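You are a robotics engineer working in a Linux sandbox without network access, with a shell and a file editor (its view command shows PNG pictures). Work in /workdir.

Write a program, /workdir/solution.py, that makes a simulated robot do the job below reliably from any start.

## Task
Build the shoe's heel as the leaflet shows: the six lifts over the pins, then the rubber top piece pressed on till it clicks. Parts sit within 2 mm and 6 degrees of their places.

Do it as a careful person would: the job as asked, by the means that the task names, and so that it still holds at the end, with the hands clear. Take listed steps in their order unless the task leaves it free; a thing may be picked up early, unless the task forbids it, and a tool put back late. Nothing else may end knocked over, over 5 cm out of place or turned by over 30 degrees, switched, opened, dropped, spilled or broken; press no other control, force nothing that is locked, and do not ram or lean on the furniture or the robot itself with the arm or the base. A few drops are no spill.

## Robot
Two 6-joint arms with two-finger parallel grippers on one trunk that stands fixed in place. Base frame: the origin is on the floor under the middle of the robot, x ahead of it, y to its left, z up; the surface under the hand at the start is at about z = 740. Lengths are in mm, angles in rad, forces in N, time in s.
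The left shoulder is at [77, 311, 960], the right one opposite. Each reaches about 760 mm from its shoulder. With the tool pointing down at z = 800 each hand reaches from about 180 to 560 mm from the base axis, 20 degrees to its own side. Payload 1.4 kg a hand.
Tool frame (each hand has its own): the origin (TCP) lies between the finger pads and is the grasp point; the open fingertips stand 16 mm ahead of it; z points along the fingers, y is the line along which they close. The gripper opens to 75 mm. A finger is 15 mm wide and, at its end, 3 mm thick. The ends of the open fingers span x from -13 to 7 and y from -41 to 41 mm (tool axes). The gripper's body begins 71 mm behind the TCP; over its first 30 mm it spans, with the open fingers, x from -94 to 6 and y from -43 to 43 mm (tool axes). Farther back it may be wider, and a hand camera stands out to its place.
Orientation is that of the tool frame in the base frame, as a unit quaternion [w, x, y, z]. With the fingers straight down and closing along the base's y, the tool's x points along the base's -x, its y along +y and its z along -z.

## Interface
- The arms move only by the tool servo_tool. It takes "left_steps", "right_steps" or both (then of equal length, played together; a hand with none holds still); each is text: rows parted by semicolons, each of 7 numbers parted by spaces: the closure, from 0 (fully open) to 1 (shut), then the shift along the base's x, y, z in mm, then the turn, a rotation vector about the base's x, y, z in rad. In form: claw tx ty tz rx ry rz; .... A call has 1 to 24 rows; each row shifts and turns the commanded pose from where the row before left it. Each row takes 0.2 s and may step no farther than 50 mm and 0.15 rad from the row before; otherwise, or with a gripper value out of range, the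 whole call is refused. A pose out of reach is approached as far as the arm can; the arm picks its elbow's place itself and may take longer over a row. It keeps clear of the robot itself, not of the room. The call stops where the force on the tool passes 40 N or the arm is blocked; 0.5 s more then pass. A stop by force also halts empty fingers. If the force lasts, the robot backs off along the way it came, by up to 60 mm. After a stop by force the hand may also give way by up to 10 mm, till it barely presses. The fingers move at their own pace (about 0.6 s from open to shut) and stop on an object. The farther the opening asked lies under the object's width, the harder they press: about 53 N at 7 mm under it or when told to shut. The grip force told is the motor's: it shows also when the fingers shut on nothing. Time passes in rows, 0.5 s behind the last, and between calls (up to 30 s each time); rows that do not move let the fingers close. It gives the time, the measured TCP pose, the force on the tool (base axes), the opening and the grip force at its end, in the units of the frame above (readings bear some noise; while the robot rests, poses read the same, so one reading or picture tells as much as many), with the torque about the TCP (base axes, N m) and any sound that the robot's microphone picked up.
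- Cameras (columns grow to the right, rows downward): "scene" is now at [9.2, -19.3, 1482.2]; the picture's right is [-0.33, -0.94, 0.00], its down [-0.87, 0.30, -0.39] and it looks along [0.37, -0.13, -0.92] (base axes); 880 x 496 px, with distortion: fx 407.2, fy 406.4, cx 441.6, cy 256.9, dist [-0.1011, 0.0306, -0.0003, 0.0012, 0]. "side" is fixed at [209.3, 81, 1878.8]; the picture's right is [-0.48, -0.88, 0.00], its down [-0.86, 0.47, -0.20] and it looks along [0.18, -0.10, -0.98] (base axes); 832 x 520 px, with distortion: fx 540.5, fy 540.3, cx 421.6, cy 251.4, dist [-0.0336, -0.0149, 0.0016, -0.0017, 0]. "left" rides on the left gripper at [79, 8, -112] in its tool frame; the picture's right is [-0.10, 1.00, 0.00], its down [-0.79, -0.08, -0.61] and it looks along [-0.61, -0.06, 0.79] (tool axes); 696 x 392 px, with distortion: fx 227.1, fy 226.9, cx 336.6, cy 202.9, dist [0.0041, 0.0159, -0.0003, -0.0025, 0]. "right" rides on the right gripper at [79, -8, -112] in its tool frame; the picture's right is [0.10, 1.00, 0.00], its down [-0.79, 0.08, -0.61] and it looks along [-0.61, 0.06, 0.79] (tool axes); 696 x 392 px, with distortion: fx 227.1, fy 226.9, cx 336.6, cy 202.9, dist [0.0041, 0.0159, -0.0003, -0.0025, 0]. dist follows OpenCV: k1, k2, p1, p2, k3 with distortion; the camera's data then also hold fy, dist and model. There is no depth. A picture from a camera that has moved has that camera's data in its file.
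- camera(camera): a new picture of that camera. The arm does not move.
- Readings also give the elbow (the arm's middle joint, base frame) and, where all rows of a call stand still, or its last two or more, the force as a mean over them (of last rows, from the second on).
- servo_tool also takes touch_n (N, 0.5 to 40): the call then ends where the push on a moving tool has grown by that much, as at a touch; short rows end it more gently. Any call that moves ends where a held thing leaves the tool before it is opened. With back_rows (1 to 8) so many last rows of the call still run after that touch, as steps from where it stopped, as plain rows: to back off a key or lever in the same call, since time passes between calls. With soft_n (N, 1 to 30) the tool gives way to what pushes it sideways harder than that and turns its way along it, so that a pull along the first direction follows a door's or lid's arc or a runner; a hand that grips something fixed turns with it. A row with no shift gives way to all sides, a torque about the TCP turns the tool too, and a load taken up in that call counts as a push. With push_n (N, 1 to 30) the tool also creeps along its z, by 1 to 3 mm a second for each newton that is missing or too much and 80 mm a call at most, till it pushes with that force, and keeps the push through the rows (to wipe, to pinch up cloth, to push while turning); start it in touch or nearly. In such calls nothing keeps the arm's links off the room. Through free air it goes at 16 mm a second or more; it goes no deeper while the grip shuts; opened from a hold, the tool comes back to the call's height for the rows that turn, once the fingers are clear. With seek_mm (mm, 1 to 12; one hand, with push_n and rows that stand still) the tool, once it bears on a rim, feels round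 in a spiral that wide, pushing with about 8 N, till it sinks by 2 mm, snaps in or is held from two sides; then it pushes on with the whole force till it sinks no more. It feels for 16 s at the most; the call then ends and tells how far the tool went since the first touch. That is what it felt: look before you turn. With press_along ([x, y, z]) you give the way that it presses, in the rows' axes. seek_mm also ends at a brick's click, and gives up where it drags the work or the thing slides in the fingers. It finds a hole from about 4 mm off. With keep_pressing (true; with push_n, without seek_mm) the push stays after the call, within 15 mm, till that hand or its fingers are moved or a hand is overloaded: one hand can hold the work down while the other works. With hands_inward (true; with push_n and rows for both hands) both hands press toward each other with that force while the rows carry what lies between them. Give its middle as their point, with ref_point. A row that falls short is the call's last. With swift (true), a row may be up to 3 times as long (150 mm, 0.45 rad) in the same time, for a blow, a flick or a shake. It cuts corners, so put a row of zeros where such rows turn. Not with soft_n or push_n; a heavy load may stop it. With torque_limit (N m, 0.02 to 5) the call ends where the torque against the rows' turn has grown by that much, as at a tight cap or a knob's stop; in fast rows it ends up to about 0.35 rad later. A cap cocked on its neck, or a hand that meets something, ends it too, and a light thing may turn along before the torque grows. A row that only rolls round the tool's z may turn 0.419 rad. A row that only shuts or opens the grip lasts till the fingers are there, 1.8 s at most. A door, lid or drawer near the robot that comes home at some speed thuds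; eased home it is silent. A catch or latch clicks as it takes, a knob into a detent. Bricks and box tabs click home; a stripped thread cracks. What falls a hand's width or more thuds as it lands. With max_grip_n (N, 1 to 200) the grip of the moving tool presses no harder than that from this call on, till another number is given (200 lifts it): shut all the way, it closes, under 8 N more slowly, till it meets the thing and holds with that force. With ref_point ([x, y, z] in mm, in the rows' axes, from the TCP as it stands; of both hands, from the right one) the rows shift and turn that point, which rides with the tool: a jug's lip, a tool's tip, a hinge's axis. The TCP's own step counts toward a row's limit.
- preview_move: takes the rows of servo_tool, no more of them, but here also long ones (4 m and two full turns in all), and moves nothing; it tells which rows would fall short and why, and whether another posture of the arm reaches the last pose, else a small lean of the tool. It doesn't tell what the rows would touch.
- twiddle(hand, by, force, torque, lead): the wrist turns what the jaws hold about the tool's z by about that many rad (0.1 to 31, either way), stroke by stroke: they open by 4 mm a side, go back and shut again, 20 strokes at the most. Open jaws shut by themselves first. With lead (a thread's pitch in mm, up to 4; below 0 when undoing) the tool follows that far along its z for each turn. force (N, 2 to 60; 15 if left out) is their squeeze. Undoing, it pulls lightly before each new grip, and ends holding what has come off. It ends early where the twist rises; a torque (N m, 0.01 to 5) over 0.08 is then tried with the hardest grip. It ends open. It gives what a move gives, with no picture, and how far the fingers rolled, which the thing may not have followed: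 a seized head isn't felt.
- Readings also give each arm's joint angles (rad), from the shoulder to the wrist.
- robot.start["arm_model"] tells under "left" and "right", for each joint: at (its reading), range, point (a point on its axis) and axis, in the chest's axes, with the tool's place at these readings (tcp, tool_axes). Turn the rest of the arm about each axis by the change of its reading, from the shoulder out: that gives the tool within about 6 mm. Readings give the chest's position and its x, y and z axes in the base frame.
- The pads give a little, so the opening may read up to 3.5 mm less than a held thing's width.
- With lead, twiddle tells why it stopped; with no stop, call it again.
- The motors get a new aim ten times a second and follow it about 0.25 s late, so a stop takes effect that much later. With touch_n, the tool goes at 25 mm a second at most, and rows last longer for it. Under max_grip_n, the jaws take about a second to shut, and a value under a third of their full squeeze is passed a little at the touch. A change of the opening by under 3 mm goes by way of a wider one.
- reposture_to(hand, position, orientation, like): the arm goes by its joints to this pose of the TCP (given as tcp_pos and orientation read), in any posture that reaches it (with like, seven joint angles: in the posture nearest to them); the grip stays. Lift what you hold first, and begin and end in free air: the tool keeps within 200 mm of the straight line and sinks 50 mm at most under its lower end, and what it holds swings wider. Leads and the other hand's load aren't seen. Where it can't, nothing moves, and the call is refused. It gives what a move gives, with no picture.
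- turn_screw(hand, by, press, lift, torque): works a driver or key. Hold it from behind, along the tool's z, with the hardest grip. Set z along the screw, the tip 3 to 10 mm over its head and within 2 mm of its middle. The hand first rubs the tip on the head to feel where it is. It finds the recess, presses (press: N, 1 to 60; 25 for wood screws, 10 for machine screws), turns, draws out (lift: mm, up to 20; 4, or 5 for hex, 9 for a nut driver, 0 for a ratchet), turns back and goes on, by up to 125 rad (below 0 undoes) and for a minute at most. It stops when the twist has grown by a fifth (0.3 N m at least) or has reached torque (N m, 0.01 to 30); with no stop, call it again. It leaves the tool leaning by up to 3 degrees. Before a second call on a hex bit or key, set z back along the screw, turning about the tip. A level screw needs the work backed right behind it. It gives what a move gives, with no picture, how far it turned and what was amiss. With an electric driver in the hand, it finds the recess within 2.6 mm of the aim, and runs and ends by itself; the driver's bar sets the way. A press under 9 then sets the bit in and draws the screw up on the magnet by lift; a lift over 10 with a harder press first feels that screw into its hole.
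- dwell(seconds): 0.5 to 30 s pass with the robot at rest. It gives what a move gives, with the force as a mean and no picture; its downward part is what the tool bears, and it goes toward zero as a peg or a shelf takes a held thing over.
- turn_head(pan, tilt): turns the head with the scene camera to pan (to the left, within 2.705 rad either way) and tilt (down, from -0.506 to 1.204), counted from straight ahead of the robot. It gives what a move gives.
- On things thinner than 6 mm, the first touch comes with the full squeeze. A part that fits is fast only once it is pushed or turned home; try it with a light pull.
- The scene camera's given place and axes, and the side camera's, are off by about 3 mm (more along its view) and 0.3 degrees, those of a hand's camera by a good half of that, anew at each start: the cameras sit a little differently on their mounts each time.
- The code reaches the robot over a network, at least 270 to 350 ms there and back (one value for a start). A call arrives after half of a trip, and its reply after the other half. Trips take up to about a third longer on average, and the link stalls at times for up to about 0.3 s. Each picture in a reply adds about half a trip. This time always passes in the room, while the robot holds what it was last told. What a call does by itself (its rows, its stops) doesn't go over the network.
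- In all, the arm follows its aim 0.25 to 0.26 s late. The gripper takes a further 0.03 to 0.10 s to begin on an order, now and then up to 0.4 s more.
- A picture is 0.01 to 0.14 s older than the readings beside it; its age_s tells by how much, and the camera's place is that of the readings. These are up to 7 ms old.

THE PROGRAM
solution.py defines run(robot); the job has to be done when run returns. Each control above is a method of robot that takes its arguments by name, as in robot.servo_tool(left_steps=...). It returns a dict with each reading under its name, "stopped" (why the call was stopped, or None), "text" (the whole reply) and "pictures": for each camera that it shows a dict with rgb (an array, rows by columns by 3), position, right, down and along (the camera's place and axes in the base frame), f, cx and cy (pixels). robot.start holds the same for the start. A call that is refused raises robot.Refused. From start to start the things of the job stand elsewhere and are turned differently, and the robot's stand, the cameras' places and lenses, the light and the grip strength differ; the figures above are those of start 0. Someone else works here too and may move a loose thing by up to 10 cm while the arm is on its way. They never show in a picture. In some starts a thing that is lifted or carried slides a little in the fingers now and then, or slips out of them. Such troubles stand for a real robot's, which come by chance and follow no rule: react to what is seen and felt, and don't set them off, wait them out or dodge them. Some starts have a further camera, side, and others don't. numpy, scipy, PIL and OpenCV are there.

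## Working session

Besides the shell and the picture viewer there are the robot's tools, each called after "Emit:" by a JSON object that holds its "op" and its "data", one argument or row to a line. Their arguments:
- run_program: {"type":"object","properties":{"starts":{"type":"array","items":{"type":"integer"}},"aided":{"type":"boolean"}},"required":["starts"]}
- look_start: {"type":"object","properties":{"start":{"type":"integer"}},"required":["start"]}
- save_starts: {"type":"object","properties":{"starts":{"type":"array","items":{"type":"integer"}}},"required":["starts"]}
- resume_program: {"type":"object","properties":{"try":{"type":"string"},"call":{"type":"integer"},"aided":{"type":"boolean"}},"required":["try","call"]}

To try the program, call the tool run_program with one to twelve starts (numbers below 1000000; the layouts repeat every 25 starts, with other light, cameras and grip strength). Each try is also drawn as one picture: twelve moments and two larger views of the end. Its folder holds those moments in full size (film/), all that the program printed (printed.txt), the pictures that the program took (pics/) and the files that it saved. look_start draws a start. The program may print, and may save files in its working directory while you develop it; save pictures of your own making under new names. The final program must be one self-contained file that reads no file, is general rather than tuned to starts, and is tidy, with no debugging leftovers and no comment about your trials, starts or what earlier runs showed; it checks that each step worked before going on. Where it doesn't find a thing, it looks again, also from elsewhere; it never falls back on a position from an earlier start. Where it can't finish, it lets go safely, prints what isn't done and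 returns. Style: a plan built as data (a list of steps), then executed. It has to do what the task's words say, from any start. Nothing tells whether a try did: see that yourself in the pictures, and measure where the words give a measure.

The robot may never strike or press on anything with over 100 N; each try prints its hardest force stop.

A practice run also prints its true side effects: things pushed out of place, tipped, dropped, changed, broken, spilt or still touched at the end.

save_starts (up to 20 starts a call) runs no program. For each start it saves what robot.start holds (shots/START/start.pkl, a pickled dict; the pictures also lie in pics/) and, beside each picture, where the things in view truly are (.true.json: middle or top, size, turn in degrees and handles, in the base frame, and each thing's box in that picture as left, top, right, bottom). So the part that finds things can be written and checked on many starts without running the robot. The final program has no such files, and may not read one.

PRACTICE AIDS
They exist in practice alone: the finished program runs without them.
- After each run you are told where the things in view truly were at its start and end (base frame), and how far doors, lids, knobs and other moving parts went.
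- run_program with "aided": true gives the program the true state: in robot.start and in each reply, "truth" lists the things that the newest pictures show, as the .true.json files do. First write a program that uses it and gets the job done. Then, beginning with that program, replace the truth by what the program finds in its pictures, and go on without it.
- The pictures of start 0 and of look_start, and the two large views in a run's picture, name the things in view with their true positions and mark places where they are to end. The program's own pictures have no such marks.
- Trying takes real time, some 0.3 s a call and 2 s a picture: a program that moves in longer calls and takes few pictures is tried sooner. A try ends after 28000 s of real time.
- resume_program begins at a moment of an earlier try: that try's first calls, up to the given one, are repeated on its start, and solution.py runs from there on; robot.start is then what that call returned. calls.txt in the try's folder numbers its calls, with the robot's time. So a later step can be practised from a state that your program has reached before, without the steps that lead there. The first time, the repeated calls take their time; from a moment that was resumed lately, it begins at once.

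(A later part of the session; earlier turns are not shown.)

```bash
cd /workdir; cat src/1_vision.py
```

```text
"""Build a stacked shoe heel: six lifts over two pins, then the rubber top piece.

The head camera finds the shoe and the parts. The hand cameras fit edge models of them, so that
every grasp and every alignment is measured from the hand itself. The right arm reaches the pins;
the left arm lays the parts of its side on the mat for it.

Poses are 4 x 4 matrices in the base frame, in mm. The shoe's frame lies on the heel seat midway
between the pins, a part's frame on its underside midway between its holes; x points to the toe.
"""
from collections import Counter, namedtuple
from itertools import product

import cv2
import numpy as np
from scipy.interpolate import CubicSpline
from scipy.ndimage import gaussian_filter1d
from scipy.spatial import ConvexHull
from scipy.spatial.transform import Rotation

TABLE_Z = 740.0
BLOCK_Z = 758.0
SEAT_Z = 859.0
PIN_X = 12.0
PIN_HEIGHT = 40.0
LIFT_THICKNESS = 6.0


# ---------------------------------------------------------------- geometry

def pose_of(position=(0, 0, 0), roll=0.0, pitch=0.0, yaw=0.0):
    pose = np.eye(4)
    pose[:3, :3] = Rotation.from_euler("xyz", [roll, pitch, yaw], degrees=True).as_matrix()
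    pose[:3, 3] = position
    return pose


def angles_of(pose):
    return Rotation.from_matrix(pose[:3, :3]).as_euler("xyz", degrees=True)


def inverse(pose):
    return np.linalg.inv(pose)


def transform(pose, points):
    return np.asarray(points, float) @ pose[:3, :3].T + pose[:3, 3]


def shifted(pose, shift):
    return pose_of(shift) @ pose


def nudged(pose, twist):
    """The pose moved by a shift and a rotation vector given in its own axes."""
    step = pose_of(twist[:3])
    step[:3, :3] = Rotation.from_rotvec(twist[3:]).as_matrix()
    return pose @ step


def twist_between(start, end):
    step = inverse(start) @ end
    return np.r_[step[:3, 3], Rotation.from_matrix(step[:3, :3]).as_rotvec()]


def gap_between(start, end):
    """How far two poses are apart, in mm and in degrees."""
    twist = twist_between(start, end)
    return np.linalg.norm(twist[:3]), np.degrees(np.linalg.norm(twist[3:]))


def unit(vectors):
    return vectors / (np.linalg.norm(vectors, axis=-1, keepdims=True) + 1e-12)


def at_height(points, z):
    return np.c_[points[:, :2], np.full(len(points), z)]


# ---------------------------------------------------------------- pictures

class View:
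    """A picture with its camera."""

    def __init__(self, picture):
        self.rgb = np.asarray(picture["rgb"], np.float32)
        self.eye = np.array(picture["position"], float)
        axes = np.array([picture["right"], picture["down"], picture["along"]])
        self.axes = Rotation.from_matrix(axes).as_matrix()
        self.focal = np.array([picture["f"], picture.get("fy", picture["f"])])
        self.centre = np.array([picture["cx"], picture["cy"]])
        self.lens = np.array(picture.get("dist", np.zeros(5)), float)
        self.cache = {}

    def project(self, points):
        local = (points - self.eye) @ self.axes.T
        depth = np.maximum(local[..., 2], 1.0)
        x, y = local[..., 0] / depth, local[..., 1] / depth
        k1, k2, p1, p2, k3 = self.lens
        r = x * x + y * y
        gain = 1 + r * (k1 + r * (k2 + r * k3))
        bent = np.stack([x * gain + 2 * p1 * x * y + p2 * (r + 2 * x * x),
                         y * gain + p1 * (r + 2 * y * y) + 2 * p2 * x * y], -1)
        return bent * self.focal + self.centre

    def ray(self, pixel):
        matrix = np.array([[self.focal[0], 0, self.centre[0]], [0, self.focal[1], self.centre[1]], [0, 0, 1]])
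        flat = cv2.undistortPoints(np.array(pixel, float).reshape(1, 1, 2), matrix, self.lens).ravel()
        return unit(np.r_[flat, 1] @ self.axes)

    def shows(self, pixels, border=4):
        size = np.array(self.rgb.shape[1::-1])
        return ((pixels > border) & (pixels < size - 1 - border)).all(-1)

    def sample(self, pixels):
        grid = pixels.astype(np.float32).reshape(len(pixels), -1, 2)
        colours = cv2.remap(self.rgb, grid, None, cv2.INTER_CUBIC, borderMode=cv2.BORDER_REPLICATE)
        return np.maximum(colours, 0).reshape(*pixels.shape[:-1], 3)

    def tint(self, colours):
        """Red, blue and brightness on a log scale, against the green mat in the same picture."""
        if "mat" not in self.cache:
            pixels = self.rgb[::3, ::3].reshape(-1, 3)
            greenness = np.log(pixels[:, 1] + 8) - np.log(pixels[:, [0, 2]] + 8).mean(1)
            green = (greenness > 0.1) & (pixels[:, 1] > pixels.max(1) * 0.97) & (pixels[:, 1] > 45)
            self.cache["mat"] = np.median(pixels[green] if green.sum() > 100 else pixels, 0)
        level = np.log(colours + 8) - np.log(self.cache["mat"] + 8)
        return np.stack([level[..., 0] - level[..., 1], level[..., 2] - level[..., 1], level.mean(-1)], -1)

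    def edge_map(self, direction):
        """How clearly each pixel lies on an edge whose normal has this one of twelve directions."""
        if "slopes" not in self.cache:
            smooth = cv2.GaussianBlur(self.rgb, (0, 0), 1.0)
            self.cache["slopes"] = np.gradient(smooth, axis=1), np.gradient(smooth, axis=0)
        if direction not in self.cache:
            dx, dy = self.cache["slopes"]
            c, s = np.cos(direction * np.pi / 12), np.sin(direction * np.pi / 12)
            across = np.linalg.norm(dx * np.float32(c) + dy * np.float32(s), axis=2)
            along = np.linalg.norm(dy * np.float32(c) - dx * np.float32(s), axis=2)
            clear = np.maximum(across - 1.5 * along, 0)
            self.cache[direction] = np.pad(clear / (clear + 6), SEARCH_LIMIT)
        return self.cache[direction]

    def covered(self, pixels, bodies, margin):
        """Which pixels lie on, or within the margin of, any of these convex bodies."""
        hit = np.zeros(pixels.shape[:-1], bool)
        for body in bodies:
            sides = ConvexHull(self.project(body)).equations
            hit |= (pixels @ sides[:, :2].T + sides[:, 2]).max(-1) < margin
        return hit


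# ---------------------------------------------------------------- models

def edge_set(points, tangents, weights, contrast=(0, 0, 0)):
    """Rows of point, tangent, weight and, where it is known, the change of colour going outwards."""
    columns = (points, tangents, np.reshape(weights, (-1, 1)), unit(np.array(contrast, float)))
    return np.hstack([np.broadcast_to(column, (len(points), np.shape(column)[-1])) for column in columns])


def colour_of(tint):
    """The usual colour of something with this tint."""
    red, blue, brightness = tint
    return np.array([93, 120, 93]) * np.exp(np.array([red, 0, blue]) + brightness - (red + blue) / 3)


class Part:
    """A D-shaped slab. The layer counts from the heel seat; each is a little smaller than the last."""

    FRONT = 29.0
    HOLE_RADIUS = 2.9

    def __init__(self, name, layer, tint, thickness=LIFT_THICKNESS, pierced=True):
        self.name, self.layer, self.tint = name, layer, np.array(tint)
        self.thickness, self.pierced = thickness, pierced
        self.width = 58.0 - 2.4 * layer
        self.length = 60.0 - 1.7 * layer
        self.back = self.FRONT - self.length
        self.seat = LIFT_THICKNESS * layer
        self.depth = PIN_HEIGHT - self.seat
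        self.bias = 0.4 if pierced else 1.0
        radius = self.width / 2
        hub = self.back + radius
        arc = np.linspace(np.pi / 2, 3 * np.pi / 2, 49)
        side = hub + (self.FRONT - hub) * np.linspace(0.08, 0.9, 10)
        front = radius * np.linspace(-0.92, 0.92, 30)
        self.rim = at_height(np.vstack([np.c_[hub + radius * np.cos(arc), radius * np.sin(arc)],
                                        np.c_[side, np.full(10, -radius)], np.c_[np.full(30, self.FRONT), front],
                                        np.c_[side, np.full(10, radius)]]), 0)
        self.outward = at_height(np.vstack([np.c_[np.cos(arc), np.sin(arc)], np.tile([0, -1], (10, 1)),
                                            np.tile([1, 0], (30, 1)), np.tile([0, 1], (10, 1))]), 0)
        self.run = np.cross([0, 0, 1], self.outward)
        outline = np.vstack([self.rim[:49:4], [[self.FRONT, -radius, 0], [self.FRONT, radius, 0]]])
        self.body = np.vstack([outline, at_height(outline, thickness)])
        self.face = np.array([[x, y, thickness] for x in (-6, 0, 6, 18) for y in (-12, -8, 8, 12)])
        border = at_height(self.rim - 4 * self.outward, thickness)
        self.border = border[self.distance(border) < -3.9]
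        self.middle = np.array([(self.FRONT + self.back) / 2, 0, thickness])

    def distance(self, points):
        """How far points in the part's frame lie outside its outline, seen from above."""
        x, y, radius = points[..., 0], points[..., 1], self.width / 2
        return np.maximum(np.hypot(np.minimum(x - self.back - radius, 0), y) - radius, x - self.FRONT)

    def resembles(self, tint):
        return 1 / (1 + (tint_distance(tint, self.tint) / 0.35) ** 4)

    def edges(self, view, pose):
        """The edges that this view shows, in the part's frame."""
        eye = transform(inverse(pose), view.eye)
        facing = ((eye - self.rim) * self.outward).sum(1) / np.linalg.norm(eye)
        apparent = facing * self.thickness * view.focal[0] / np.linalg.norm(eye)
        sets = [edge_set(self.rim + [0, 0, self.thickness], self.run, np.where(facing <= 0, 1, 0.15 * (apparent > 4))),
                edge_set(self.rim, self.run, facing > 0)]
        if self.pierced:
            angles = np.arange(12) * np.pi / 6
            ring = np.c_[np.cos(angles), np.sin(angles), np.zeros(12)]
            sets += [edge_set(self.HOLE_RADIUS * ring + [x, 0, self.thickness], np.cross([0, 0, 1], ring), 0.7)
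                     for x in (-PIN_X, PIN_X)]
        return np.vstack(sets)


class Shoe:
    """The upturned shoe on its base plate, with the parts that are on it so far."""

    # The sole's rim from the left of the shank round the heel to the right of the shank.
    SOLE = np.array([
        [120, 40.69, 36.04], [100, 38.38, 29.45], [80, 35.77, 18.25], [60, 33.68, 7.13], [45, 32.59, 1.43],
        [30, 31.71, 0], [15, 31.07, 0], [0, 29.49, 0], [-11.13, 26.87, 0], [-21.03, 21.03, 0],
        [-28.35, 11.74, 0], [-30.91, 0, 0], [-28.35, -11.74, 0], [-21.03, -21.03, 0], [-11.13, -26.87, 0],
        [0, -29.52, 0], [15, -30.3, 0], [30, -29.15, 0], [45, -27.72, 1.43], [60, -25.94, 7.13],
        [80, -26.76, 18.25], [100, -30.24, 29.45], [120, -37.69, 36.04]])
    SOLE_THICKNESS = 3.6
    SOLE_TINT = (0.55, -0.25, 0.5)
    PLATE_X, PLATE_Y, PLATE_Z, PLATE_ROUNDING = (-38.95, 221.05), 65.0, (-113.9, -105.2), 2.8

    def __init__(self):
        self.stack = []
        length = np.r_[0, np.cumsum(np.linalg.norm(np.diff(self.SOLE, axis=0), axis=1))]
        curve = CubicSpline(length, self.SOLE)
        steps = np.linspace(0, length[-1], 180)
        self.rim, self.run = curve(steps), unit(curve(steps, 1))
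        upper = np.vstack([self.SOLE, [[190, 48, 40], [190, -48, 40]]])
        self.body = np.vstack([upper, upper * [1, 0.9, 1] - [0, 0, 50], [[0, 25, -105], [0, -25, -105]]])

    def edges(self, view, pose):
        """The edges that this view shows, in the shoe's frame."""
        eye = transform(inverse(pose), view.eye)
        stack = [transform(pose, part.body + [0, 0, part.seat]) for part in self.stack]
        sole, plate = self.sole_edges(eye), self.plate_edges(eye)
        for edges, blockers in ((sole, stack), (plate, stack + [transform(pose, self.body)])):
            edges[view.covered(view.project(transform(pose, edges[:, :3])), blockers, 2.0), 6] = 0
        return np.vstack([sole, plate, *self.stack_edges(eye)])

    def sole_edges(self, eye):
        facing = (unit(eye - self.rim) * np.cross(self.run, [0, 0, 1])).sum(1)
        seam = abs(self.rim[:, 1]) < 7
        upper = np.where((facing <= 0) | (abs(self.rim[:, 1]) < 4), 1.0, 0.3 * (facing > 0.4) * ~seam)
        darker = -colour_of(self.SOLE_TINT)
        return np.vstack([edge_set(self.rim, self.run, upper, darker),
                          edge_set(self.rim - [0, 0, self.SOLE_THICKNESS], self.run, (facing > 0) & ~seam, darker)])

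    def plate_edges(self, eye):
        radius = self.PLATE_ROUNDING
        near, far, half = self.PLATE_X[0] + radius, self.PLATE_X[1] - radius, self.PLATE_Y - radius
        corners = np.array([[near, half, 0], [near, -half, 0], [far, -half, 0], [far, half, 0]])
        sets = []
        for start, end in zip(corners, np.roll(corners, -1, 0)):
            run = unit(end - start)
            outward = np.cross(run, [0, 0, 1])
            height = self.PLATE_Z[0] + radius if (eye - start) @ outward > 0 else self.PLATE_Z[1] - radius
            axis = start + np.outer(np.linspace(0.04, 0.96, 36), end - start) + [0, 0, height]
            sideways = unit(np.cross(run, eye - axis))
            sets.append(edge_set(axis + radius * sideways * np.sign(sideways @ outward)[:, None], run, 1.0))
        return np.vstack(sets)

    def stack_edges(self, eye):
        below = self.SOLE_TINT
        for part in self.stack:
            points = at_height(part.rim, part.seat)
            facing = (unit(eye - points) * part.outward).sum(1)
            yield edge_set(points, part.run, 0.6 * (facing > 0.15), colour_of(below) - colour_of(part.tint))
            below = part.tint


class OpenFingers:
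    """The outline of the open fingers as their own hand's camera sees it, in the tool's frame."""

    def edges(self, view, pose):
        along = np.linspace(0.06, 1, 16)[:, None]
        sets = [edge_set(np.array([[8.2, 38.2, 11.3], [8.2, 39.8, 11.3]]), [0, 1, 0], 1.0)]
        for tip, root, bow in np.array([[[-8.0, 37.5, 11.3], [-35.9, 37.5, -30], [-1.2, 0, 0]],
                                        [[8.2, 40.1, 11.3], [8.2, 50.45, -30], [0, -2.2, 0]]]):
            sets.append(edge_set(tip + along * (root - tip) + 4 * along * (1 - along) * bow, unit(root - tip), 1.0))
        finger = np.vstack(sets)
        return np.vstack([finger, finger * [1, -1, 1, 1, -1, 1, 1, 1, 1, 1]])


# ---------------------------------------------------------------- fitting models to pictures

SEARCH_LIMIT = 80
GAMMA = 2.0
Fit = namedtuple("Fit", "pose support")


def visible_edges(view, model, pose, blockers):
    """The model's edges that can be seen, with their pixels and their outward normals there."""
    edges = model.edges(view, pose)
    edges = edges[edges[:, 6] > 0]
    pixels = view.project(transform(pose, edges[:, :3]))
    along = unit(view.project(transform(pose, edges[:, :3] + 0.2 * edges[:, 3:6])) - pixels)
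    keep = view.shows(pixels) & ~view.covered(pixels, blockers, 3.0)
    return edges[keep], pixels[keep], along[keep, ::-1] * [-1, 1]


def nearest_edges(view, pixels, normals, contrasts, reach):
    """Offset along each normal to a strong edge of the right kind close by, and that edge's strength."""
    step = 0.25
    offsets = np.arange(-reach - 2, reach + 2 + step / 2, step)
    along = normals[:, ::-1] * [-1, 1]
    grid = (pixels[:, None, None] + offsets[None, :, None, None] * normals[:, None, None]
            + np.array([-1, 0, 1])[None, None, :, None] * along[:, None, None])
    profiles = view.sample(grid).mean(2) + 4
    level = profiles.mean(1, keepdims=True)
    light = level * (profiles / level) ** GAMMA / GAMMA
    change = gaussian_filter1d(light, 0.6 / step, axis=1, order=1) / step
    slope = np.where(contrasts.any(1)[:, None], np.maximum((change * contrasts[:, None]).sum(2), 0),
                     np.linalg.norm(change, axis=2))
    peak = (slope >= np.roll(slope, 1, 1)) & (slope > np.roll(slope, -1, 1)) & (abs(offsets) <= reach)
    merit = peak * np.sqrt(slope) * np.exp(-(offsets / reach) ** 2)
    best = np.clip(merit.argmax(1), 1, len(offsets) - 2)
    before, top, after = (slope[np.arange(len(best)), best + i] for i in (-1, 0, 1))
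    fine = np.clip(0.5 * (before - after) / np.minimum(before - 2 * top + after, -1e-6), -1, 1)
    return offsets[best] + step * fine, top * peak.any(1)


def refine(view, model, guess, spread, blockers=(), reaches=(4, 3, 2, 1.5, 1.5)):
    """Fit the model's pose to the picture's edges. The spread (mm, degrees) tells how sure the guess is."""
    stiffness = 0.5 / np.r_[spread[:3], np.radians(spread[3:])]
    pose, support = guess, 0.0
    for reach in reaches:
        edges, pixels, normals = visible_edges(view, model, pose, blockers)
        if len(edges) < 20:
            return Fit(pose, 0.0)
        points, weights = edges[:, :3], edges[:, 6]
        offsets, strength = nearest_edges(view, pixels, normals, edges[:, 7:], reach)
        pull = np.stack([((view.project(transform(pose, points + 0.1 * axis)) - pixels) * normals).sum(1) / 0.1
                         for axis in np.eye(3)], 1)
        jacobian = np.c_[pull, np.cross(points, pull)]
        trust = strength ** 2 / (strength ** 2 + 25)
        drift, twist = twist_between(guess, pose), np.zeros(6)
        for scale in np.array([0.8, 0.5, 0.3, 0.2, 0.2]) * reach:
            weight = weights * trust / (1 + ((offsets - jacobian @ twist) / scale) ** 2)
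            normal = jacobian.T @ (jacobian * weight[:, None]) + np.diag(stiffness ** 2)
            twist = np.linalg.solve(normal, jacobian.T @ (weight * offsets) - stiffness ** 2 * drift)
        pose = nudged(pose, twist)
        support = np.average(trust * np.exp(-((offsets - jacobian @ twist) / 0.6) ** 2), weights=weights)
    return Fit(pose, support)


def matches(view, model, guesses, reach, spread, blockers, keep):
    """Slide each guess over the picture by up to reach pixels, and refine those that match best."""
    found = []
    for guess in guesses:
        edges, pixels, normals = visible_edges(view, model, guess, blockers)
        if len(pixels) < 20:
            continue
        directions = np.round(np.arctan2(normals[:, 1], normals[:, 0]) * 12 / np.pi).astype(int) % 12
        size = 2 * reach + 1
        score = np.zeros((size, size), np.float32)
        corners = np.round(pixels).astype(int) + SEARCH_LIMIT - reach
        for (x, y), direction, weight in zip(corners, directions, edges[:, 6] / edges[:, 6].sum()):
            score += np.float32(weight) * view.edge_map(direction)[y:y + size, x:x + size]
        _, value, _, spot = cv2.minMaxLoc(score)
        found.append((value, guess, np.array(spot) - reach))
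    for _, guess, slide in sorted(found, key=lambda match: -match[0])[:keep]:
        origin = guess[:3, 3]
        slid = view.eye + view.ray(view.project(origin) + slide) * np.linalg.norm(origin - view.eye)
        yield refine(view, model, shifted(guess, slid - origin), spread, blockers)


def best_of(fits):
    return max(fits, key=lambda fit: fit.support, default=Fit(np.eye(4), 0.0))


def search(view, model, guesses, reach, spread, blockers=(), keep=4):
    return best_of(matches(view, model, guesses, reach, spread, blockers, keep))


def variations(view, pose, depths, turns, rolls=(0,), pitches=(0,), pivot=(0, 0, 0)):
    """The pose moved along the line of sight and turned about its own axes through the pivot."""
    sight, centred, back = unit(pose[:3, 3] - view.eye), pose @ pose_of(pivot), pose_of(-np.array(pivot))
    return [shifted(centred, depth * sight) @ pose_of(roll=roll, pitch=pitch, yaw=turn) @ back
            for depth in depths for turn in turns for roll in rolls for pitch in pitches]


def tint_distance(tints, tint):
    return np.linalg.norm((tints - tint) * [1, 1, 0.35], axis=-1)


def face_tint(view, part, pose):
    return view.tint(np.median(view.sample(view.project(transform(pose, part.face))), 0))


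def search_part(view, part, guesses, reach, spread, blockers, keep=8):
    """Like search, but a fit counts only as far as its whole face is seen to have the part's colour."""
    def weighed(fit):
        face = face_tint(view, part, fit.pose)
        border = view.project(transform(fit.pose, part.border))
        seen = view.shows(border) & ~view.covered(border, blockers, 0.0)
        even = np.mean(seen / (1 + (tint_distance(view.tint(view.sample(border)), face) / 0.22) ** 4))
        return Fit(fit.pose, fit.support * even ** 2 * part.resembles(face))

    return best_of(map(weighed, matches(view, part, guesses, reach, spread, blockers, keep)))


def survey_shoe(view, shoe):
    """Find the shoe in a picture from above."""
    guesses = [pose_of((x, y, SEAT_Z), yaw=yaw)
               for x in (440, 540) for y in (-150, 0, 150) for yaw in range(-42, 43, 6)]
    rough = search(view, shoe, guesses, 60, (30, 30, 30, 0.5, 0.5, 10))
    sight = rough.pose[:3, 3] - view.eye
    level = pose_of(view.eye + sight * (SEAT_Z - view.eye[2]) / sight[2], yaw=angles_of(rough.pose)[2])
    return search(view, shoe, variations(view, level, (0,), range(-6, 7, 2)), 6, (30, 30, 2, 0.3, 0.3, 10))


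class Chart:
    """A picture as seen from straight above, true to scale for what lies at one level."""

    CELL = 2.0

    def __init__(self, view, level):
        x, y = np.meshgrid(np.arange(100, 730, self.CELL), np.arange(-600, 600, self.CELL), indexing="ij")
        self.places = np.stack([x, y, np.full_like(x, level + LIFT_THICKNESS)], -1)
        self.pixels = view.project(self.places)
        self.shown = view.shows(self.pixels)
        self.tints = view.tint(view.sample(self.pixels)).astype(np.float32)

    def likeness(self, tint, slack, window=np.s_[:, :]):
        likeness = 1 / (1 + (tint_distance(self.tints[window], tint) / slack) ** 4)
        return np.where(self.shown[window], likeness, 0.5).astype(np.float32)

    def stencil(self, part, yaw):
        """Weights that take the mean over a ring round the part, and over its holes, from that over its face."""
        steps = self.CELL * np.arange(-25, 26)
        cells = np.stack([*np.meshgrid(steps, steps, indexing="ij"), np.zeros((51, 51))], -1)
        cells = transform(pose_of(part.middle, yaw=-yaw), cells)
        outside = part.distance(cells)
        face, ring = np.clip(-outside / 3, 0, 1), np.clip(outside / 3, 0, 1) * (outside < 10)
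        holes = np.exp(-((abs(cells[..., 0]) - PIN_X) ** 2 + cells[..., 1] ** 2) / part.HOLE_RADIUS ** 2)
        share = 0.22 * part.pierced
        return (face / face.sum() - (1 - share) * ring / ring.sum() - share * holes / holes.sum()).astype(np.float32)

    def find(self, part, trust):
        """Patches of about the part's colour first; then each, in its own colour, against the outline."""
        stencils = {yaw: self.stencil(part, yaw) for yaw in range(-180, 180, 5)}
        spots = cv2.filter2D(self.likeness(part.tint, 0.17), -1, np.mean(list(stencils.values()), 0))
        spots = np.pad((spots * (trust > 0))[32:-32, 32:-32], 32)
        fits = []
        for _ in range(6):
            _, value, _, (column, row) = cv2.minMaxLoc(spots)
            if value < 0.15:
                break
            cv2.circle(spots, (column, row), 20, 0, -1)
            tint = np.median(self.tints[row - 6:row + 7, column - 6:column + 7], (0, 1))
            likeness = self.likeness(tint, 0.095, np.s_[row - 32:row + 33, column - 32:column + 33])
            for yaw, stencil in stencils.items():
                _, value, _, (right, down) = cv2.minMaxLoc(cv2.matchTemplate(likeness, stencil, cv2.TM_CCORR))
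                pose = pose_of(self.places[row + down - 7, column + right - 7], yaw=yaw) @ pose_of(-part.middle)
                fits.append(Fit(pose, value * part.resembles(tint) * trust[row, column]))
        return best_of(fits)

BROWN = Part("brown lift", 0, (0.52, -0.05, -0.39))
CREAM = Part("cream lift", 1, (0.26, 0.00, 0.71))
RED = Part("red lift", 2, (1.13, 0.05, -0.17))
BLUE = Part("blue lift", 3, (-0.12, 0.57, -0.01))
GREEN = Part("green lift", 4, (-0.09, -0.14, -0.21))
ORANGE = Part("orange lift", 5, (0.75, -0.56, 0.12))
RUBBER = Part("rubber top piece", 6, (0.23, 0.14, -0.68), thickness=8.5, pierced=False)
PARTS = (BROWN, CREAM, RED, BLUE, GREEN, ORANGE, RUBBER)
```

```bash
cd /workdir; cat src/2_motion.py
```

```text
# ---------------------------------------------------------------- the arms

FULL_OPENING = 75.0
FINGERTIP = np.array([7.0, 0.0, 16.0])
HAND_DOWN = np.diag([-1.0, 1.0, -1.0, 1.0])


def leaning(lean, yaw=0.0, position=(0, 0, 0)):
    """A tool pose: fingers down, then leaning forward, then turned about the vertical."""
    return pose_of(position, pitch=-lean, yaw=yaw) @ HAND_DOWN


class Kinematics:
    """Tells whether an arm reaches a pose with room to spare in every joint."""

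    JOINTS = [0, 1, 3, 4, 5, 6]

    def __init__(self, model, chest):
        self.rest = np.array(model["at"])[self.JOINTS]
        self.limits = np.array(model["range"])[self.JOINTS] + [0.15, -0.15]
        self.limits[2, 0] = 0.8
        self.points = np.array(model["point"])[self.JOINTS] + chest
        self.axes = unit(np.array(model["axis"])[self.JOINTS])
        self.tool = pose_of(np.array(model["tcp"]) + chest)
        self.tool[:3, :3] = Rotation.from_matrix(np.array(model["tool_axes"]).T).as_matrix()

    def reaches(self, target):
        joints = np.clip(self.rest, *self.limits.T)
        for _ in range(40):
            chain, axes, points = np.eye(4), [], []
            turns = Rotation.from_rotvec(self.axes * (joints - self.rest)[:, None]).as_matrix()
            for axis, point, turn in zip(self.axes, self.points, turns):
                axes.append(chain[:3, :3] @ axis)
                points.append(transform(chain, point))
                chain = chain @ np.block([[turn, (point - turn @ point)[:, None]], [np.zeros(3), 1]])
            tool = chain @ self.tool
            error = motion_between(tool, target) * [1, 1, 1, 200, 200, 200]
            if np.linalg.norm(error) < 1:
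                return True
            jacobian = np.c_[np.cross(axes, tool[:3, 3] - points), 200 * np.array(axes)].T
            step = np.linalg.solve(jacobian.T @ jacobian + 25 * np.eye(6), jacobian.T @ error)
            joints = np.clip(joints + step / max(1, abs(step).max() / 0.4), *self.limits.T)
        return False


def motion_between(start, end):
    """The shift and the rotation vector, in the base's axes, that lead from one pose to another."""
    turn = Rotation.from_matrix(end[:3, :3] @ start[:3, :3].T).as_rotvec()
    return np.r_[end[:3, 3] - start[:3, 3], turn]


def moved(pose, motion):
    result = shifted(pose, motion[:3])
    result[:3, :3] = Rotation.from_rotvec(motion[3:]).as_matrix() @ pose[:3, :3]
    return result


def circling(poses, radii):
    """The poses, each shifted sideways by its radius, a quarter turn further round than the last."""
    return [shifted(pose, radius * np.array([np.cos(index * np.pi / 2), np.sin(index * np.pi / 2), 0]))
            for index, (pose, radius) in enumerate(zip(poses, radii))]


class Setback(Exception):
    """Something did not go as planned."""


class Arm:
    """One arm with its gripper and camera. Its aim is the commanded pose, which the tool trails."""

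    def __init__(self, robot, side):
        self.robot, self.side = robot, side
        self.reading = robot.start
        self.aim = self.tool
        self.closure = 0.0
        self.camera_error = np.zeros(3)
        self.hold = None
        self.clicked = False
        outward = 1 if side == "left" else -1
        self.parked = leaning(0, 0, (260, 460 * outward, 1020))
        self.lookout = leaning(0, -30 * outward, (400, 200 * outward, 960))
        self.reaches = Kinematics(robot.start["arm_model"][side], robot.start["chest position"]).reaches

    @property
    def tool(self):
        w, x, y, z = self.reading[self.side + "_orientation"]
        pose = pose_of(self.reading[self.side + "_tcp_pos"])
        pose[:3, :3] = Rotation.from_quat([x, y, z, w]).as_matrix()
        return pose

    @property
    def opening(self):
        return self.reading[self.side + "_gripper_width"]

    @property
    def is_parked(self):
        return gap_between(self.aim, self.parked)[0] < 20

    def play(self, poses, **options):
        """Move the aim through these poses, one a row."""
        for first in range(0, len(poses), 24):
            rows = []
            for pose in poses[first:first + 24]:
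                rows.append(" ".join(f"{value:.5f}" for value in (self.closure, *motion_between(self.aim, pose))))
                self.aim = pose
            self.reading = self.robot.servo_tool(**{self.side + "_steps": "; ".join(rows)}, **options)
            self.clicked |= any(sound in (self.reading.get("heard") or "") for sound in ("snap", "click"))
            if self.reading["stopped"]:
                self.aim = self.tool
                raise Setback(f"the {self.side} arm stopped: {self.reading['stopped']}")

    def path(self, targets, pace):
        """Poses along straight lines from the aim through the targets, slowing down at the end."""
        poses = [self.aim]
        for target in targets:
            start, whole = poses[-1], motion_between(poses[-1], target)
            count = int(max(np.linalg.norm(whole[:3]) / pace, np.linalg.norm(whole[3:]) / 0.1)) + 1
            poses += [moved(start, whole * (index + 1) / count) for index in range(count)]
        return poses[1:-1] + [moved(poses[-1], 0.3 * motion_between(poses[-1], poses[-2])), poses[-1]]

    def go(self, *targets, pace=25.0):
        """Move through free air."""
        self.play(self.path(targets, pace))
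        if np.linalg.norm(motion_between(self.aim, self.tool)[:3]) > 12:
            print('   OFF AIM', motion_between(self.aim, self.tool))  #dbg
            self.aim = self.tool

    def settle(self, target, tries=4):
        """Bring the tool itself to the target. A closing spiral works the joints' friction out."""
        for _ in range(tries):
            self.play(self.path([target], 10.0) + circling([target] * 11, np.linspace(3.5, 0, 11)))
            miss = motion_between(target, self.tool)
            print('   settle', miss[:3])  #dbg
            if np.linalg.norm(miss[:3]) > 15:
                raise Setback(f"something is in the {self.side} hand's way")
            self.aim = moved(self.aim, 0.8 * miss)
            if np.linalg.norm(miss[:3] * [1, 1, 0.7]) < 1.0:
                break

    def sway(self, target, radius):
        """Move the aim to a target close by, going once round it."""
        self.play(circling([target] * 5, [radius] * 4 + [0]))

    def lower(self, depth):
        """Sink until something bears the tool, by this depth at the most. Tells whether anything does."""
        lag = self.tool[2, 3] - self.aim[2, 3]
        for _ in range(int(depth / 4)):
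            self.play([shifted(self.aim, (0, 0, -2)), shifted(self.aim, (0, 0, -4))])
            if self.tool[2, 3] - self.aim[2, 3] > lag + 5:
                return True
        return False

    def set_opening(self, opening):
        self.closure = float(np.clip(1 - opening / FULL_OPENING, 0, 1))
        self.play([self.aim] * 3)

    def look(self):
        view = View(self.robot.camera(camera=self.side)["pictures"][self.side])
        view.eye += self.tool[:3, :3] @ self.camera_error
        return view

    def calibrate(self):
        """Find from the open fingers how the camera sits on its mount."""
        view = self.look()
        fit = search(view, OpenFingers(), variations(view, self.tool, (-3, 0, 3), (0,)), 8, (3, 3, 3, 0.1, 0.1, 0.1))
        if fit.support > 0.4:
            self.camera_error -= twist_between(self.tool, fit.pose)[:3]
        print('mount', self.side, self.camera_error, fit.support)  #dbg

    def gripper(self):
        """The two fingers and the gripper's body as convex bodies."""
        half = self.opening / 2
        finger = np.array([[9, half - 1.5, 17], [-5, half - 1.5, 17], [9, half + 4, 17], [-50, half - 1.5, -55],
                           [9, half - 1.5, -72], [9, half + 27, -52], [9, half + 27, -72], [-90, half, -72]])
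        body = np.array([[x, y, z] for x in (-94, 9) for y in (-66, 66) for z in (-100, -66)])
        return [transform(self.tool, points) for points in (finger, finger * [1, -1, 1], body)]
```

```bash
cd /workdir; cat src/3_task.py
```

```text
# ---------------------------------------------------------------- the job

HEAD_POSES = ((0.0, 0.98), (0.0, 1.2), (0.5, 0.98), (-0.5, 0.98))
RELAY_SPOTS = [np.array([350, y, TABLE_Z]) for y in (0, -40, 40, -80, 80, -120, 120, -160)]
PLATFORM_BOX = ((-300, -400, 0), (190, 400, 920))
SHOE_BOXES = (((-32, -33, -60), (225, 33, 45)), ((80, -48, -60), (225, 48, 45)),
              ((-10, -12, -105), (200, 12, 0)), ((-39, -65, -120), (221, 65, -105)))
HAND_POINTS = np.array([[x, side * y, z] for side in (-1, 1) for z, y, xs in (
    (16, 41, (-13, 7)), (-8, 45, (-25, 7)), (-32, 52, (-38, 7)), (-55, 63, (-50, 7)),
    (-71, 45, (-94, -60, -30, 7)), (-71, 15, (-94,)), (-105, 45, (-94, 7)), (-105, 15, (-94, 95))) for x in xs])
PADS = (10.5, 0, 3)
HOVER = (0, 0, 50)
CLEARLY = 0.55
MAX_SETBACKS = 7


def grip_on(part, lean, turn=0):
    """The tool's pose in the frame of a part that it holds by the rim: turned by 0, by the straight sides."""
    centre = (part.middle[0] if turn % 180 else PADS[0], 0, part.thickness - LIFT_THICKNESS)
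    return pose_of(centre, yaw=turn) @ leaning(lean, 0, (-5.5, 0, 0)) @ pose_of(-FINGERTIP)


def box_distance(points, low, high):
    """How far each point lies outside a box; negative inside it."""
    beyond = np.maximum(low - points, points - high)
    return np.linalg.norm(np.maximum(beyond, 0), axis=-1) + np.minimum(beyond.max(-1), 0)


class Job:
    """The steps of the job, and what is known about the bench."""

    def __init__(self, robot):
        self.robot = robot
        self.left, self.right = Arm(robot, "left"), Arm(robot, "right")
        self.shoe = Shoe()
        self.shoe_pose = None     # as seen from the head
        self.heel = None          # the same frame, as last seen from the right hand
        self.heel_seen = False
        self.lean = None          # the right hand's lean at the pins
        self.bench = None         # the latest chart of the bench
        self.loose = {}           # the other loose parts' poses
        self.tried_in_vain = []   # poses at which the present part was expected, but not found

    # Looking round

    def prepare(self, _):
        for arm in (self.right, self.left):
            arm.set_opening(FULL_OPENING)
            arm.go(arm.parked, pace=40)
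            arm.calibrate()

    def fixed_views(self):
        for pan, tilt in HEAD_POSES:
            self.robot.turn_head(pan=pan, tilt=tilt)
            yield View(self.robot.camera(camera="scene")["pictures"]["scene"])
        if "side" in self.robot.start["pictures"]:
            yield View(self.robot.camera(camera="side")["pictures"]["side"])

    def all_views(self):
        yield from self.fixed_views()
        for arm in (self.right, self.left):
            self.travel(arm, arm.lookout)
            view = arm.look()
            self.park(arm)
            yield view

    def find_shoe(self, _):
        """Find the shoe, or see that it stands where it stood."""
        for view in self.fixed_views():
            fit = survey_shoe(view, self.shoe)
            print('shoe', fmt(fit.pose), '%.2f' % fit.support)  #dbg
            if fit.support > 0.5:
                break
        else:
            raise Setback("the shoe is not to be seen")
        if self.shoe_pose is not None and np.less(gap_between(self.shoe_pose, fit.pose), (10, 3)).all():
            return
        self.shoe_pose, self.heel, self.heel_seen = fit.pose, fit.pose, False
        for self.lean in range(20, 48, 4):
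            if all(self.right.reaches(fit.pose @ pose_of((15, 0, z)) @ grip_on(BROWN, self.lean)) for z in (0, 75)):
                break
        print('lean', self.lean)  #dbg

    def locate(self, part):
        """Find this part, looking from one place after another until it is clearly seen."""
        fits = []
        self.loose.pop(part, None)
        for view in self.all_views():
            fits.append(self.on_bench(view, part))
            if fits[-1].support < CLEARLY:
                fits.append(self.on_shoe(view, part))
            print('locate', part.name, fmt(fits[-1].pose), np.array([f.support for f in fits]), truth(part.name))  #dbg
            if best_of(fits).support >= CLEARLY:
                break
        if best_of(fits).support < 0.2:
            raise Setback(f"the {part.name} is not to be seen")
        return best_of(fits).pose

    def trust(self, chart):
        """Less for each time that a hand went to a place in vain."""
        return 0.7 ** sum(np.linalg.norm(chart.places - pose[:3, 3], axis=-1) < 45 for pose in self.tried_in_vain)

    def on_bench(self, view, part):
        """Look for the part on the boards and the mat, and note where the other loose parts are."""
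        self.bench = Chart(view, BLOCK_Z)
        in_view = ~view.covered(self.bench.pixels, [transform(self.shoe_pose, self.shoe.body)], 0.0)
        others = {other: self.bench.find(other, in_view) for other in PARTS[part.layer + 1:]}
        self.loose.update({other: fit.pose for other, fit in others.items() if fit.support >= CLEARLY})
        return self.bench.find(part, in_view * self.trust(self.bench))

    def on_shoe(self, view, part):
        """Look for the part on the shoe. How it is turned there is left to the hand's camera."""
        chart = Chart(view, SEAT_Z + max(20, part.seat))
        over_sole = box_distance(transform(inverse(self.shoe_pose), chart.places), (-25, -22, 0), (200, 22, 60)) < 0
        fit = chart.find(part, over_sole * self.trust(chart))
        pose = pose_of(transform(fit.pose, part.middle), yaw=angles_of(self.shoe_pose)[2]) @ pose_of(-part.middle)
        return Fit(pose, fit.support)

    def sight(self, arm, part, expected, wide):
        """The pose of a loose part as this hand's camera sees it."""
        view, fingers = arm.look(), arm.gripper()
        depths = (-24, -12, 0, 12, 24) if wide else (-6, 0, 6)
        guesses = variations(view, expected, depths, (-6, 0, 6), (0,), (-5, 0, 5), part.middle)
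        fit = search_part(view, part, guesses, 50 if wide else 16, (20, 20, 20, 4, 4, 10), fingers)
        if wide and fit.support < 0.55:
            tilts = (-36, -18, 0, 18, 36)
            guesses = variations(view, expected, (-18, 0, 18), range(0, 360, 15), tilts, tilts, part.middle)
            fit = best_of([fit, search_part(view, part, guesses, 50, (20, 20, 20, 10, 10, 10), fingers, keep=30)])
        print('  sight', arm.side, fmt(fit.pose), '%.2f' % fit.support, truth(part.name))  #dbg
        if fit.support < 0.33:
            self.tried_in_vain.append(expected)
            raise Setback(f"the {part.name} is not where it was seen")
        return fit.pose

    # Moving about

    def clearance(self, tool):
        """How far the open hand at this pose stays from the robot's platform, the shoe and the loose parts."""
        boxes = [(np.eye(4), *PLATFORM_BOX)] + [(self.shoe_pose, *box) for box in SHOE_BOXES]
        boxes += [(pose, part.body.min(0) - [0, 0, 20], part.body.max(0)) for part, pose in self.loose.items()]
        return min(box_distance(transform(inverse(pose) @ tool, HAND_POINTS), low, high).min()
                   for pose, low, high in boxes)

    @staticmethod
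    def can_work_at(arm, tool):
        return arm.reaches(tool) and arm.reaches(shifted(tool, HOVER))

    def travel(self, arm, target, pace=35.0):
        """Go to the target by the lowest way that keeps clear."""
        def raised(pose, level):
            return shifted(pose, (0, 0, max(0, level - pose[2, 3])))

        routes = [[target]]
        for level in SEAT_Z + np.array([0, 40, 80]):
            start, end = raised(arm.aim, level), raised(target, level)
            routes += [[*stops, target] for stops in ([start], [end], [start, end]) if all(map(arm.reaches, stops))]
        enough = min(22, self.clearance(arm.aim), self.clearance(target)) - 2
        arm.go(*max(routes, key=lambda route: min(enough, *map(self.clearance, arm.path(route, 15.0)))), pace=pace)

    def park(self, arm):
        if not arm.is_parked:
            self.travel(arm, arm.parked)

    # Fetching a part

    def fetch(self, part):
        """Get the part into the right hand, by way of the mat if that hand cannot take it as it lies."""
        pose = self.locate(part)
        for _ in range(6):
            arm, grip, place = self.choose_grasp(part, pose)
            self.park(self.left if arm is self.right else self.right)
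            self.travel(arm, shifted(pose @ grip, HOVER))
            expected, pose = pose, self.sight(arm, part, pose, wide=True)
            if np.greater(gap_between(expected, pose), (45, 15)).any():
                continue
            self.grasp(arm, part, pose, grip)
            if place is None:
                return
            self.rise(arm, 35)
            self.put_down(arm, place)
            pose = self.locate(part)
        raise Setback(f"the right hand cannot take the {part.name}")

    def choose_grasp(self, part, pose):
        """The arm, the grip and, unless the part can go straight to the pins, a place for it on the mat."""
        grip = grip_on(part, self.lean)
        if self.can_work_at(self.right, pose @ grip) and self.clearance(pose @ grip) > 0:
            return self.right, grip, None
        options, bare = [], self.relay_place()
        for arm, turn, lean in product((self.left, self.right), (0, 180, 90, -90), range(-20, 41, 10)):
            grip = grip_on(part, lean, turn)
            room = self.clearance(pose @ grip)
            if room < -12 or not self.can_work_at(arm, pose @ grip):
                continue
            for miss in sorted(range(-150, 151, 30), key=abs):
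                place = bare @ pose_of(yaw=miss)
                if self.clearance(place @ grip) > 5 and self.can_work_at(arm, place @ grip):
                    cost = 20 * max(0, 10 - room) + abs(miss) + abs(lean - 20) + 15 * bool(turn % 180)
                    options.append((cost, arm, grip, place))
                    break
        if not options:
            raise Setback(f"the {part.name} is out of reach")
        print('relay', [(o[0], o[1].side, angles_of(o[2]).round(), fmt(o[3])) for o in [min(options, key=lambda option: option[0])]])  #dbg
        return min(options, key=lambda option: option[0])[1:]

    def relay_place(self):
        """A bare patch of the mat, for a part that is turned like the shoe."""
        def clutter(spot):
            around = abs(self.bench.places - spot).max(-1) < 55
            parts = sum(np.linalg.norm(pose[:3, 3] - spot) < 100 for pose in self.loose.values())
            return parts + max(0.05, 1 - self.bench.likeness(0, 0.35, around).mean())
        return pose_of(min(RELAY_SPOTS, key=clutter), yaw=angles_of(self.shoe_pose)[2])

    def grasp(self, arm, part, pose, grip):
        arm.go(shifted(pose @ grip, (0, 0, 14)), pace=10)
        pose = self.sight(arm, part, pose, wide=False)
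        arm.settle(pose @ grip)
        arm.hold = inverse(arm.tool) @ pose
        arm.set_opening(0)
        self.check_grip(arm, part)

    @staticmethod
    def check_grip(arm, part):
        span = part.width if abs(arm.hold[1, 1]) > 0.7 else part.length
        if abs(arm.opening + 1.5 - span) > 3.5:
            raise Setback(f"the {part.name} is not held by its rim")

    @staticmethod
    def rise(arm, height):
        arm.go(shifted(arm.aim, (0, 0, height)), pace=12)

    def put_down(self, arm, place):
        tool = place @ inverse(arm.hold)
        self.travel(arm, shifted(tool, HOVER), pace=25)
        arm.go(shifted(tool, (0, 0, 14)), pace=12)
        touched = arm.lower(40)
        print('  put down', touched, fmt(arm.tool @ arm.hold))  #dbg
        if not touched:
            raise Setback("the mat was not felt")
        self.let_go(arm, 50)
        self.park(arm)

    def let_go(self, arm, height):
        """Ease any push, open the fingers and rise."""
        arm.play(arm.path([shifted(arm.aim, (0, 0, arm.tool[2, 3] - arm.aim[2, 3] - 2))], 10.0))
        arm.hold = None
        arm.set_opening(FULL_OPENING)
        self.rise(arm, height)

    # Working at the heel. Places are measured from the pins' tips, in level axes along the shoe.

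    @property
    def tips(self):
        return pose_of(transform(self.heel, (0, 0, PIN_HEIGHT)), yaw=angles_of(self.heel)[2])

    def over_pins(self, x, y, z):
        """The right tool's pose that holds its part at this place, lying like the heel seat."""
        pose = self.heel.copy()
        pose[:3, 3] = transform(self.tips, (x, y, z))
        return pose @ inverse(self.right.hold)

    def offset(self):
        """The place of the part in the right hand."""
        return (inverse(self.tips) @ self.right.tool @ self.right.hold)[:3, 3]

    def is_on_pins(self):
        """Whether the pins are in the holes of the part in the right hand."""
        x, y, z = self.offset()
        askew = gap_between(self.heel, self.right.tool @ self.right.hold)[1]
        return self.right.clicked or (np.hypot(x, y) < 6 and z < -1.5 and askew < 12)

    def find_heel(self, view, blockers):
        fit = refine(view, self.shoe, self.heel, (3, 3, 3, 2, 2, 2), blockers)
        if not self.heel_seen or fit.support < 0.5:
            guesses = variations(view, self.heel, (-12, 0, 12), (-4, 0, 4), (-4, 0, 4), (-4, 0, 4))
            fit = best_of([fit, search(view, self.shoe, guesses, 40, (20, 20, 20, 5, 5, 6), blockers, keep=8)])
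        print('  heel', fmt(fit.pose), '%.2f' % fit.support)  #dbg
        self.heel_seen = fit.support > 0.4
        if not self.heel_seen:
            raise Setback("the heel is not where it was seen")
        self.heel = fit.pose

    def measure(self, part):
        """Measure, in one picture, how the part sits in the right hand and where the heel is."""
        arm = self.right
        self.check_grip(arm, part)
        view = arm.look()
        guesses = variations(view, arm.tool @ arm.hold, (-5, 0, 5), (0,), (0,), range(-24, 25, 6), PADS)
        fit = search(view, part, guesses, 16, (5, 5, 5, 4, 6, 4), keep=6)
        print('  hold %.1f' % arm.opening, fmt(inverse(arm.tool @ arm.hold) @ fit.pose), '%.2f' % fit.support, 'tip', transform(inverse(fit.pose) @ arm.tool, FINGERTIP))  #dbg
        if fit.support < 0.45:
            raise Setback(f"the {part.name} is not seen in the fingers")
        arm.hold = inverse(arm.tool) @ fit.pose
        self.find_heel(view, arm.gripper() + [transform(fit.pose, part.body)])
        print('  rel', self.offset(), angles_of(inverse(self.heel) @ fit.pose).round(1), truth(part.name))  #dbg
        if np.greater(gap_between(grip_on(part, self.lean), inverse(arm.hold)), (12, 14)).any():
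            raise Setback(f"the {part.name} has slid in the fingers")

    def carry(self, part):
        """Bring the part over the pins from behind the heel, unless it was taken from on them."""
        if self.is_on_pins():
            return
        height = 18 if self.heel_seen else 35
        self.rise(self.right, 35)
        if self.offset()[2] < 0 or np.hypot(*self.offset()[:2]) > 60:
            self.travel(self.right, self.over_pins(-75, 0, height), pace=25)
        self.right.go(self.over_pins(0, 0, height), pace=20)
        self.measure(part)

    def thread(self, part):
        """Set the part on the pins' tips and slide it to and fro until they enter its holes."""
        if self.is_on_pins():
            return
        for lanes in ((0, 0), (1, -1, 0)):
            self.right.settle(self.over_pins(0, 0, 6), tries=1)
            self.measure(part)
            if self.feel_for_holes(part, lanes):
                return
            self.right.go(shifted(self.right.tool, (0, 0, 8)), pace=5)
        raise Setback(f"the {part.name} does not go onto the pins")

    def feel_for_holes(self, part, lanes):
        arm = self.right
        x, y, level = part.bias, 0.0, 0.0
        arm.settle(self.over_pins(x, y, 4), tries=3)
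        print('   start', self.offset())  #dbg
        arm.play(circling([self.over_pins(x - 0.5, y, z) for z in np.linspace(3, -9, 17)], [2.0] * 8 + [3.0] * 8 + [0]))
        way = -1 if self.offset()[0] > part.bias + 0.8 else 1
        for lane in lanes:
            for _ in range(16):
                at = self.offset()
                print('   feel', np.array([x, y]), at, np.array(arm.reading['right_contact_force']))  #dbg
                if abs(x - at[0]) > 9:
                    x, y = at[:2]
                    for push in (7, 11):
                        arm.sway(self.over_pins(x, y, at[2] - push), 2.5)
                    print('   sinks', self.offset())  #dbg
                if self.has_sunk(part):
                    return True
                if way * (at[0] - part.bias) > 3.5:
                    break
                if at[2] > level - 1.5:
                    x += 1.2 * way
                    y += 0.5 * (lane - at[1])
                level = at[2]
                arm.sway(self.over_pins(x, y, level - 7), 3.5)
            way = -way
        return self.has_sunk(part)

    def has_sunk(self, part):
        return self.right.clicked or self.offset()[2] < -min(5.0, 0.6 * part.depth)

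    def seat(self, lift):
        """Guide the lift down the pins and let go of it."""
        arm = self.right
        self.measure(lift)
        if not self.is_on_pins():
            raise Setback(f"the {lift.name} is not on the pins")
        x, y, z = self.offset()
        arm.play(arm.path([self.over_pins(x, y, min(z - 2, 3 - lift.depth))], 3.0))
        for _ in range(4):
            arm.sway(shifted(arm.aim, (0, 0, -5)), 2.5)
            print('  seat', self.offset(), -lift.depth, np.array(arm.reading['right_contact_force']))  #dbg
            if self.offset()[2] < 1.5 - lift.depth:
                break
        self.let_go(arm, 30)

    def press(self, top):
        """Push the top piece down until it clicks, and a little more."""
        arm = self.right
        self.measure(top)
        x, y, z = self.offset()
        for push in range(10, 60, 6):
            arm.play(arm.path([self.over_pins(x, y, z - push)], 4.0))
            print('  press', push, self.offset(), np.array(arm.reading['right_contact_force']))  #dbg
            if arm.clicked and push >= 22:
                return self.let_go(arm, 30)
        raise Setback(f"the {top.name} does not click")

    def check(self, part):
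        """See that the part lies in its place on the heel, and withdraw."""
        arm = self.right
        view = arm.look()
        seat = pose_of((0, 0, part.seat))
        self.find_heel(view, arm.gripper() + [transform(self.heel @ seat, part.body)])
        guesses = [self.heel @ pose_of((0, 0, z)) for z in np.arange(part.seat, PIN_HEIGHT + 1, 4)]
        fit = search_part(view, part, guesses, 6, (1, 1, 10, 3, 3, 2), arm.gripper())
        print('  SEATED', fmt(inverse(self.heel @ seat) @ fit.pose), '%.2f' % fit.support, truth(part.name))  #dbg
        if fit.support < 0.3 or np.greater(gap_between(self.heel @ seat, fit.pose), (5, 8)).any():
            raise Setback(f"the {part.name} is not seen in its place")
        self.shoe.stack.append(part)
        self.tried_in_vain = []

    def withdraw(self, part):
        self.right.go(self.tips @ pose_of((-40, 0, 40)) @ grip_on(part, self.lean))
        self.park(self.right)

    def free_hands(self, _):
        """Leave a held part on the pins if it is on them, else on the mat, and park the arms."""
        for arm in (self.right, self.left):
            if arm.is_parked:
                continue
            arm.look()  #dbg
            if arm.hold is None or arm.opening < 12 or (arm is self.right and self.is_on_pins()):
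                self.let_go(arm, 45)
                self.park(arm)
            else:
                self.rise(arm, 45)
                self.put_down(arm, self.relay_place())


Step = namedtuple("Step", "action part")


def make_plan():
    plan = [Step(Job.prepare, None)]
    for part in PARTS:
        actions = (Job.find_shoe, Job.fetch, Job.carry, Job.thread, Job.seat if part.pierced else Job.press,
                   Job.check, Job.withdraw)
        plan += [Step(action, part) for action in actions]
    return plan


def run(robot):
    """Carry out the plan. After a setback, free the hands and take up the first part that is not yet on."""
    job, plan, setbacks = Job(robot), make_plan(), Counter()
    steps = list(plan)
    while steps:
        action, part = steps.pop(0)
        print('==', action.__name__, part and part.name, 'call', robot.count)  #dbg
        try:
            action(job, part)
        except (Setback, robot.Refused) as setback:
            print(f"Setback: {setback}")
            done = len(job.shoe.stack)
            setbacks[done] += 1
            steps = [Step(Job.free_hands, None)] if setbacks[done] <= MAX_SETBACKS + 2 else []
            if setbacks[done] <= MAX_SETBACKS:
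                steps += [step for step in plan if step.part in PARTS[done:]]
    missing = PARTS[len(job.shoe.stack):]
    print("Not done: " + ", ".join(part.name for part in missing) if missing else "The heel is built.")
```

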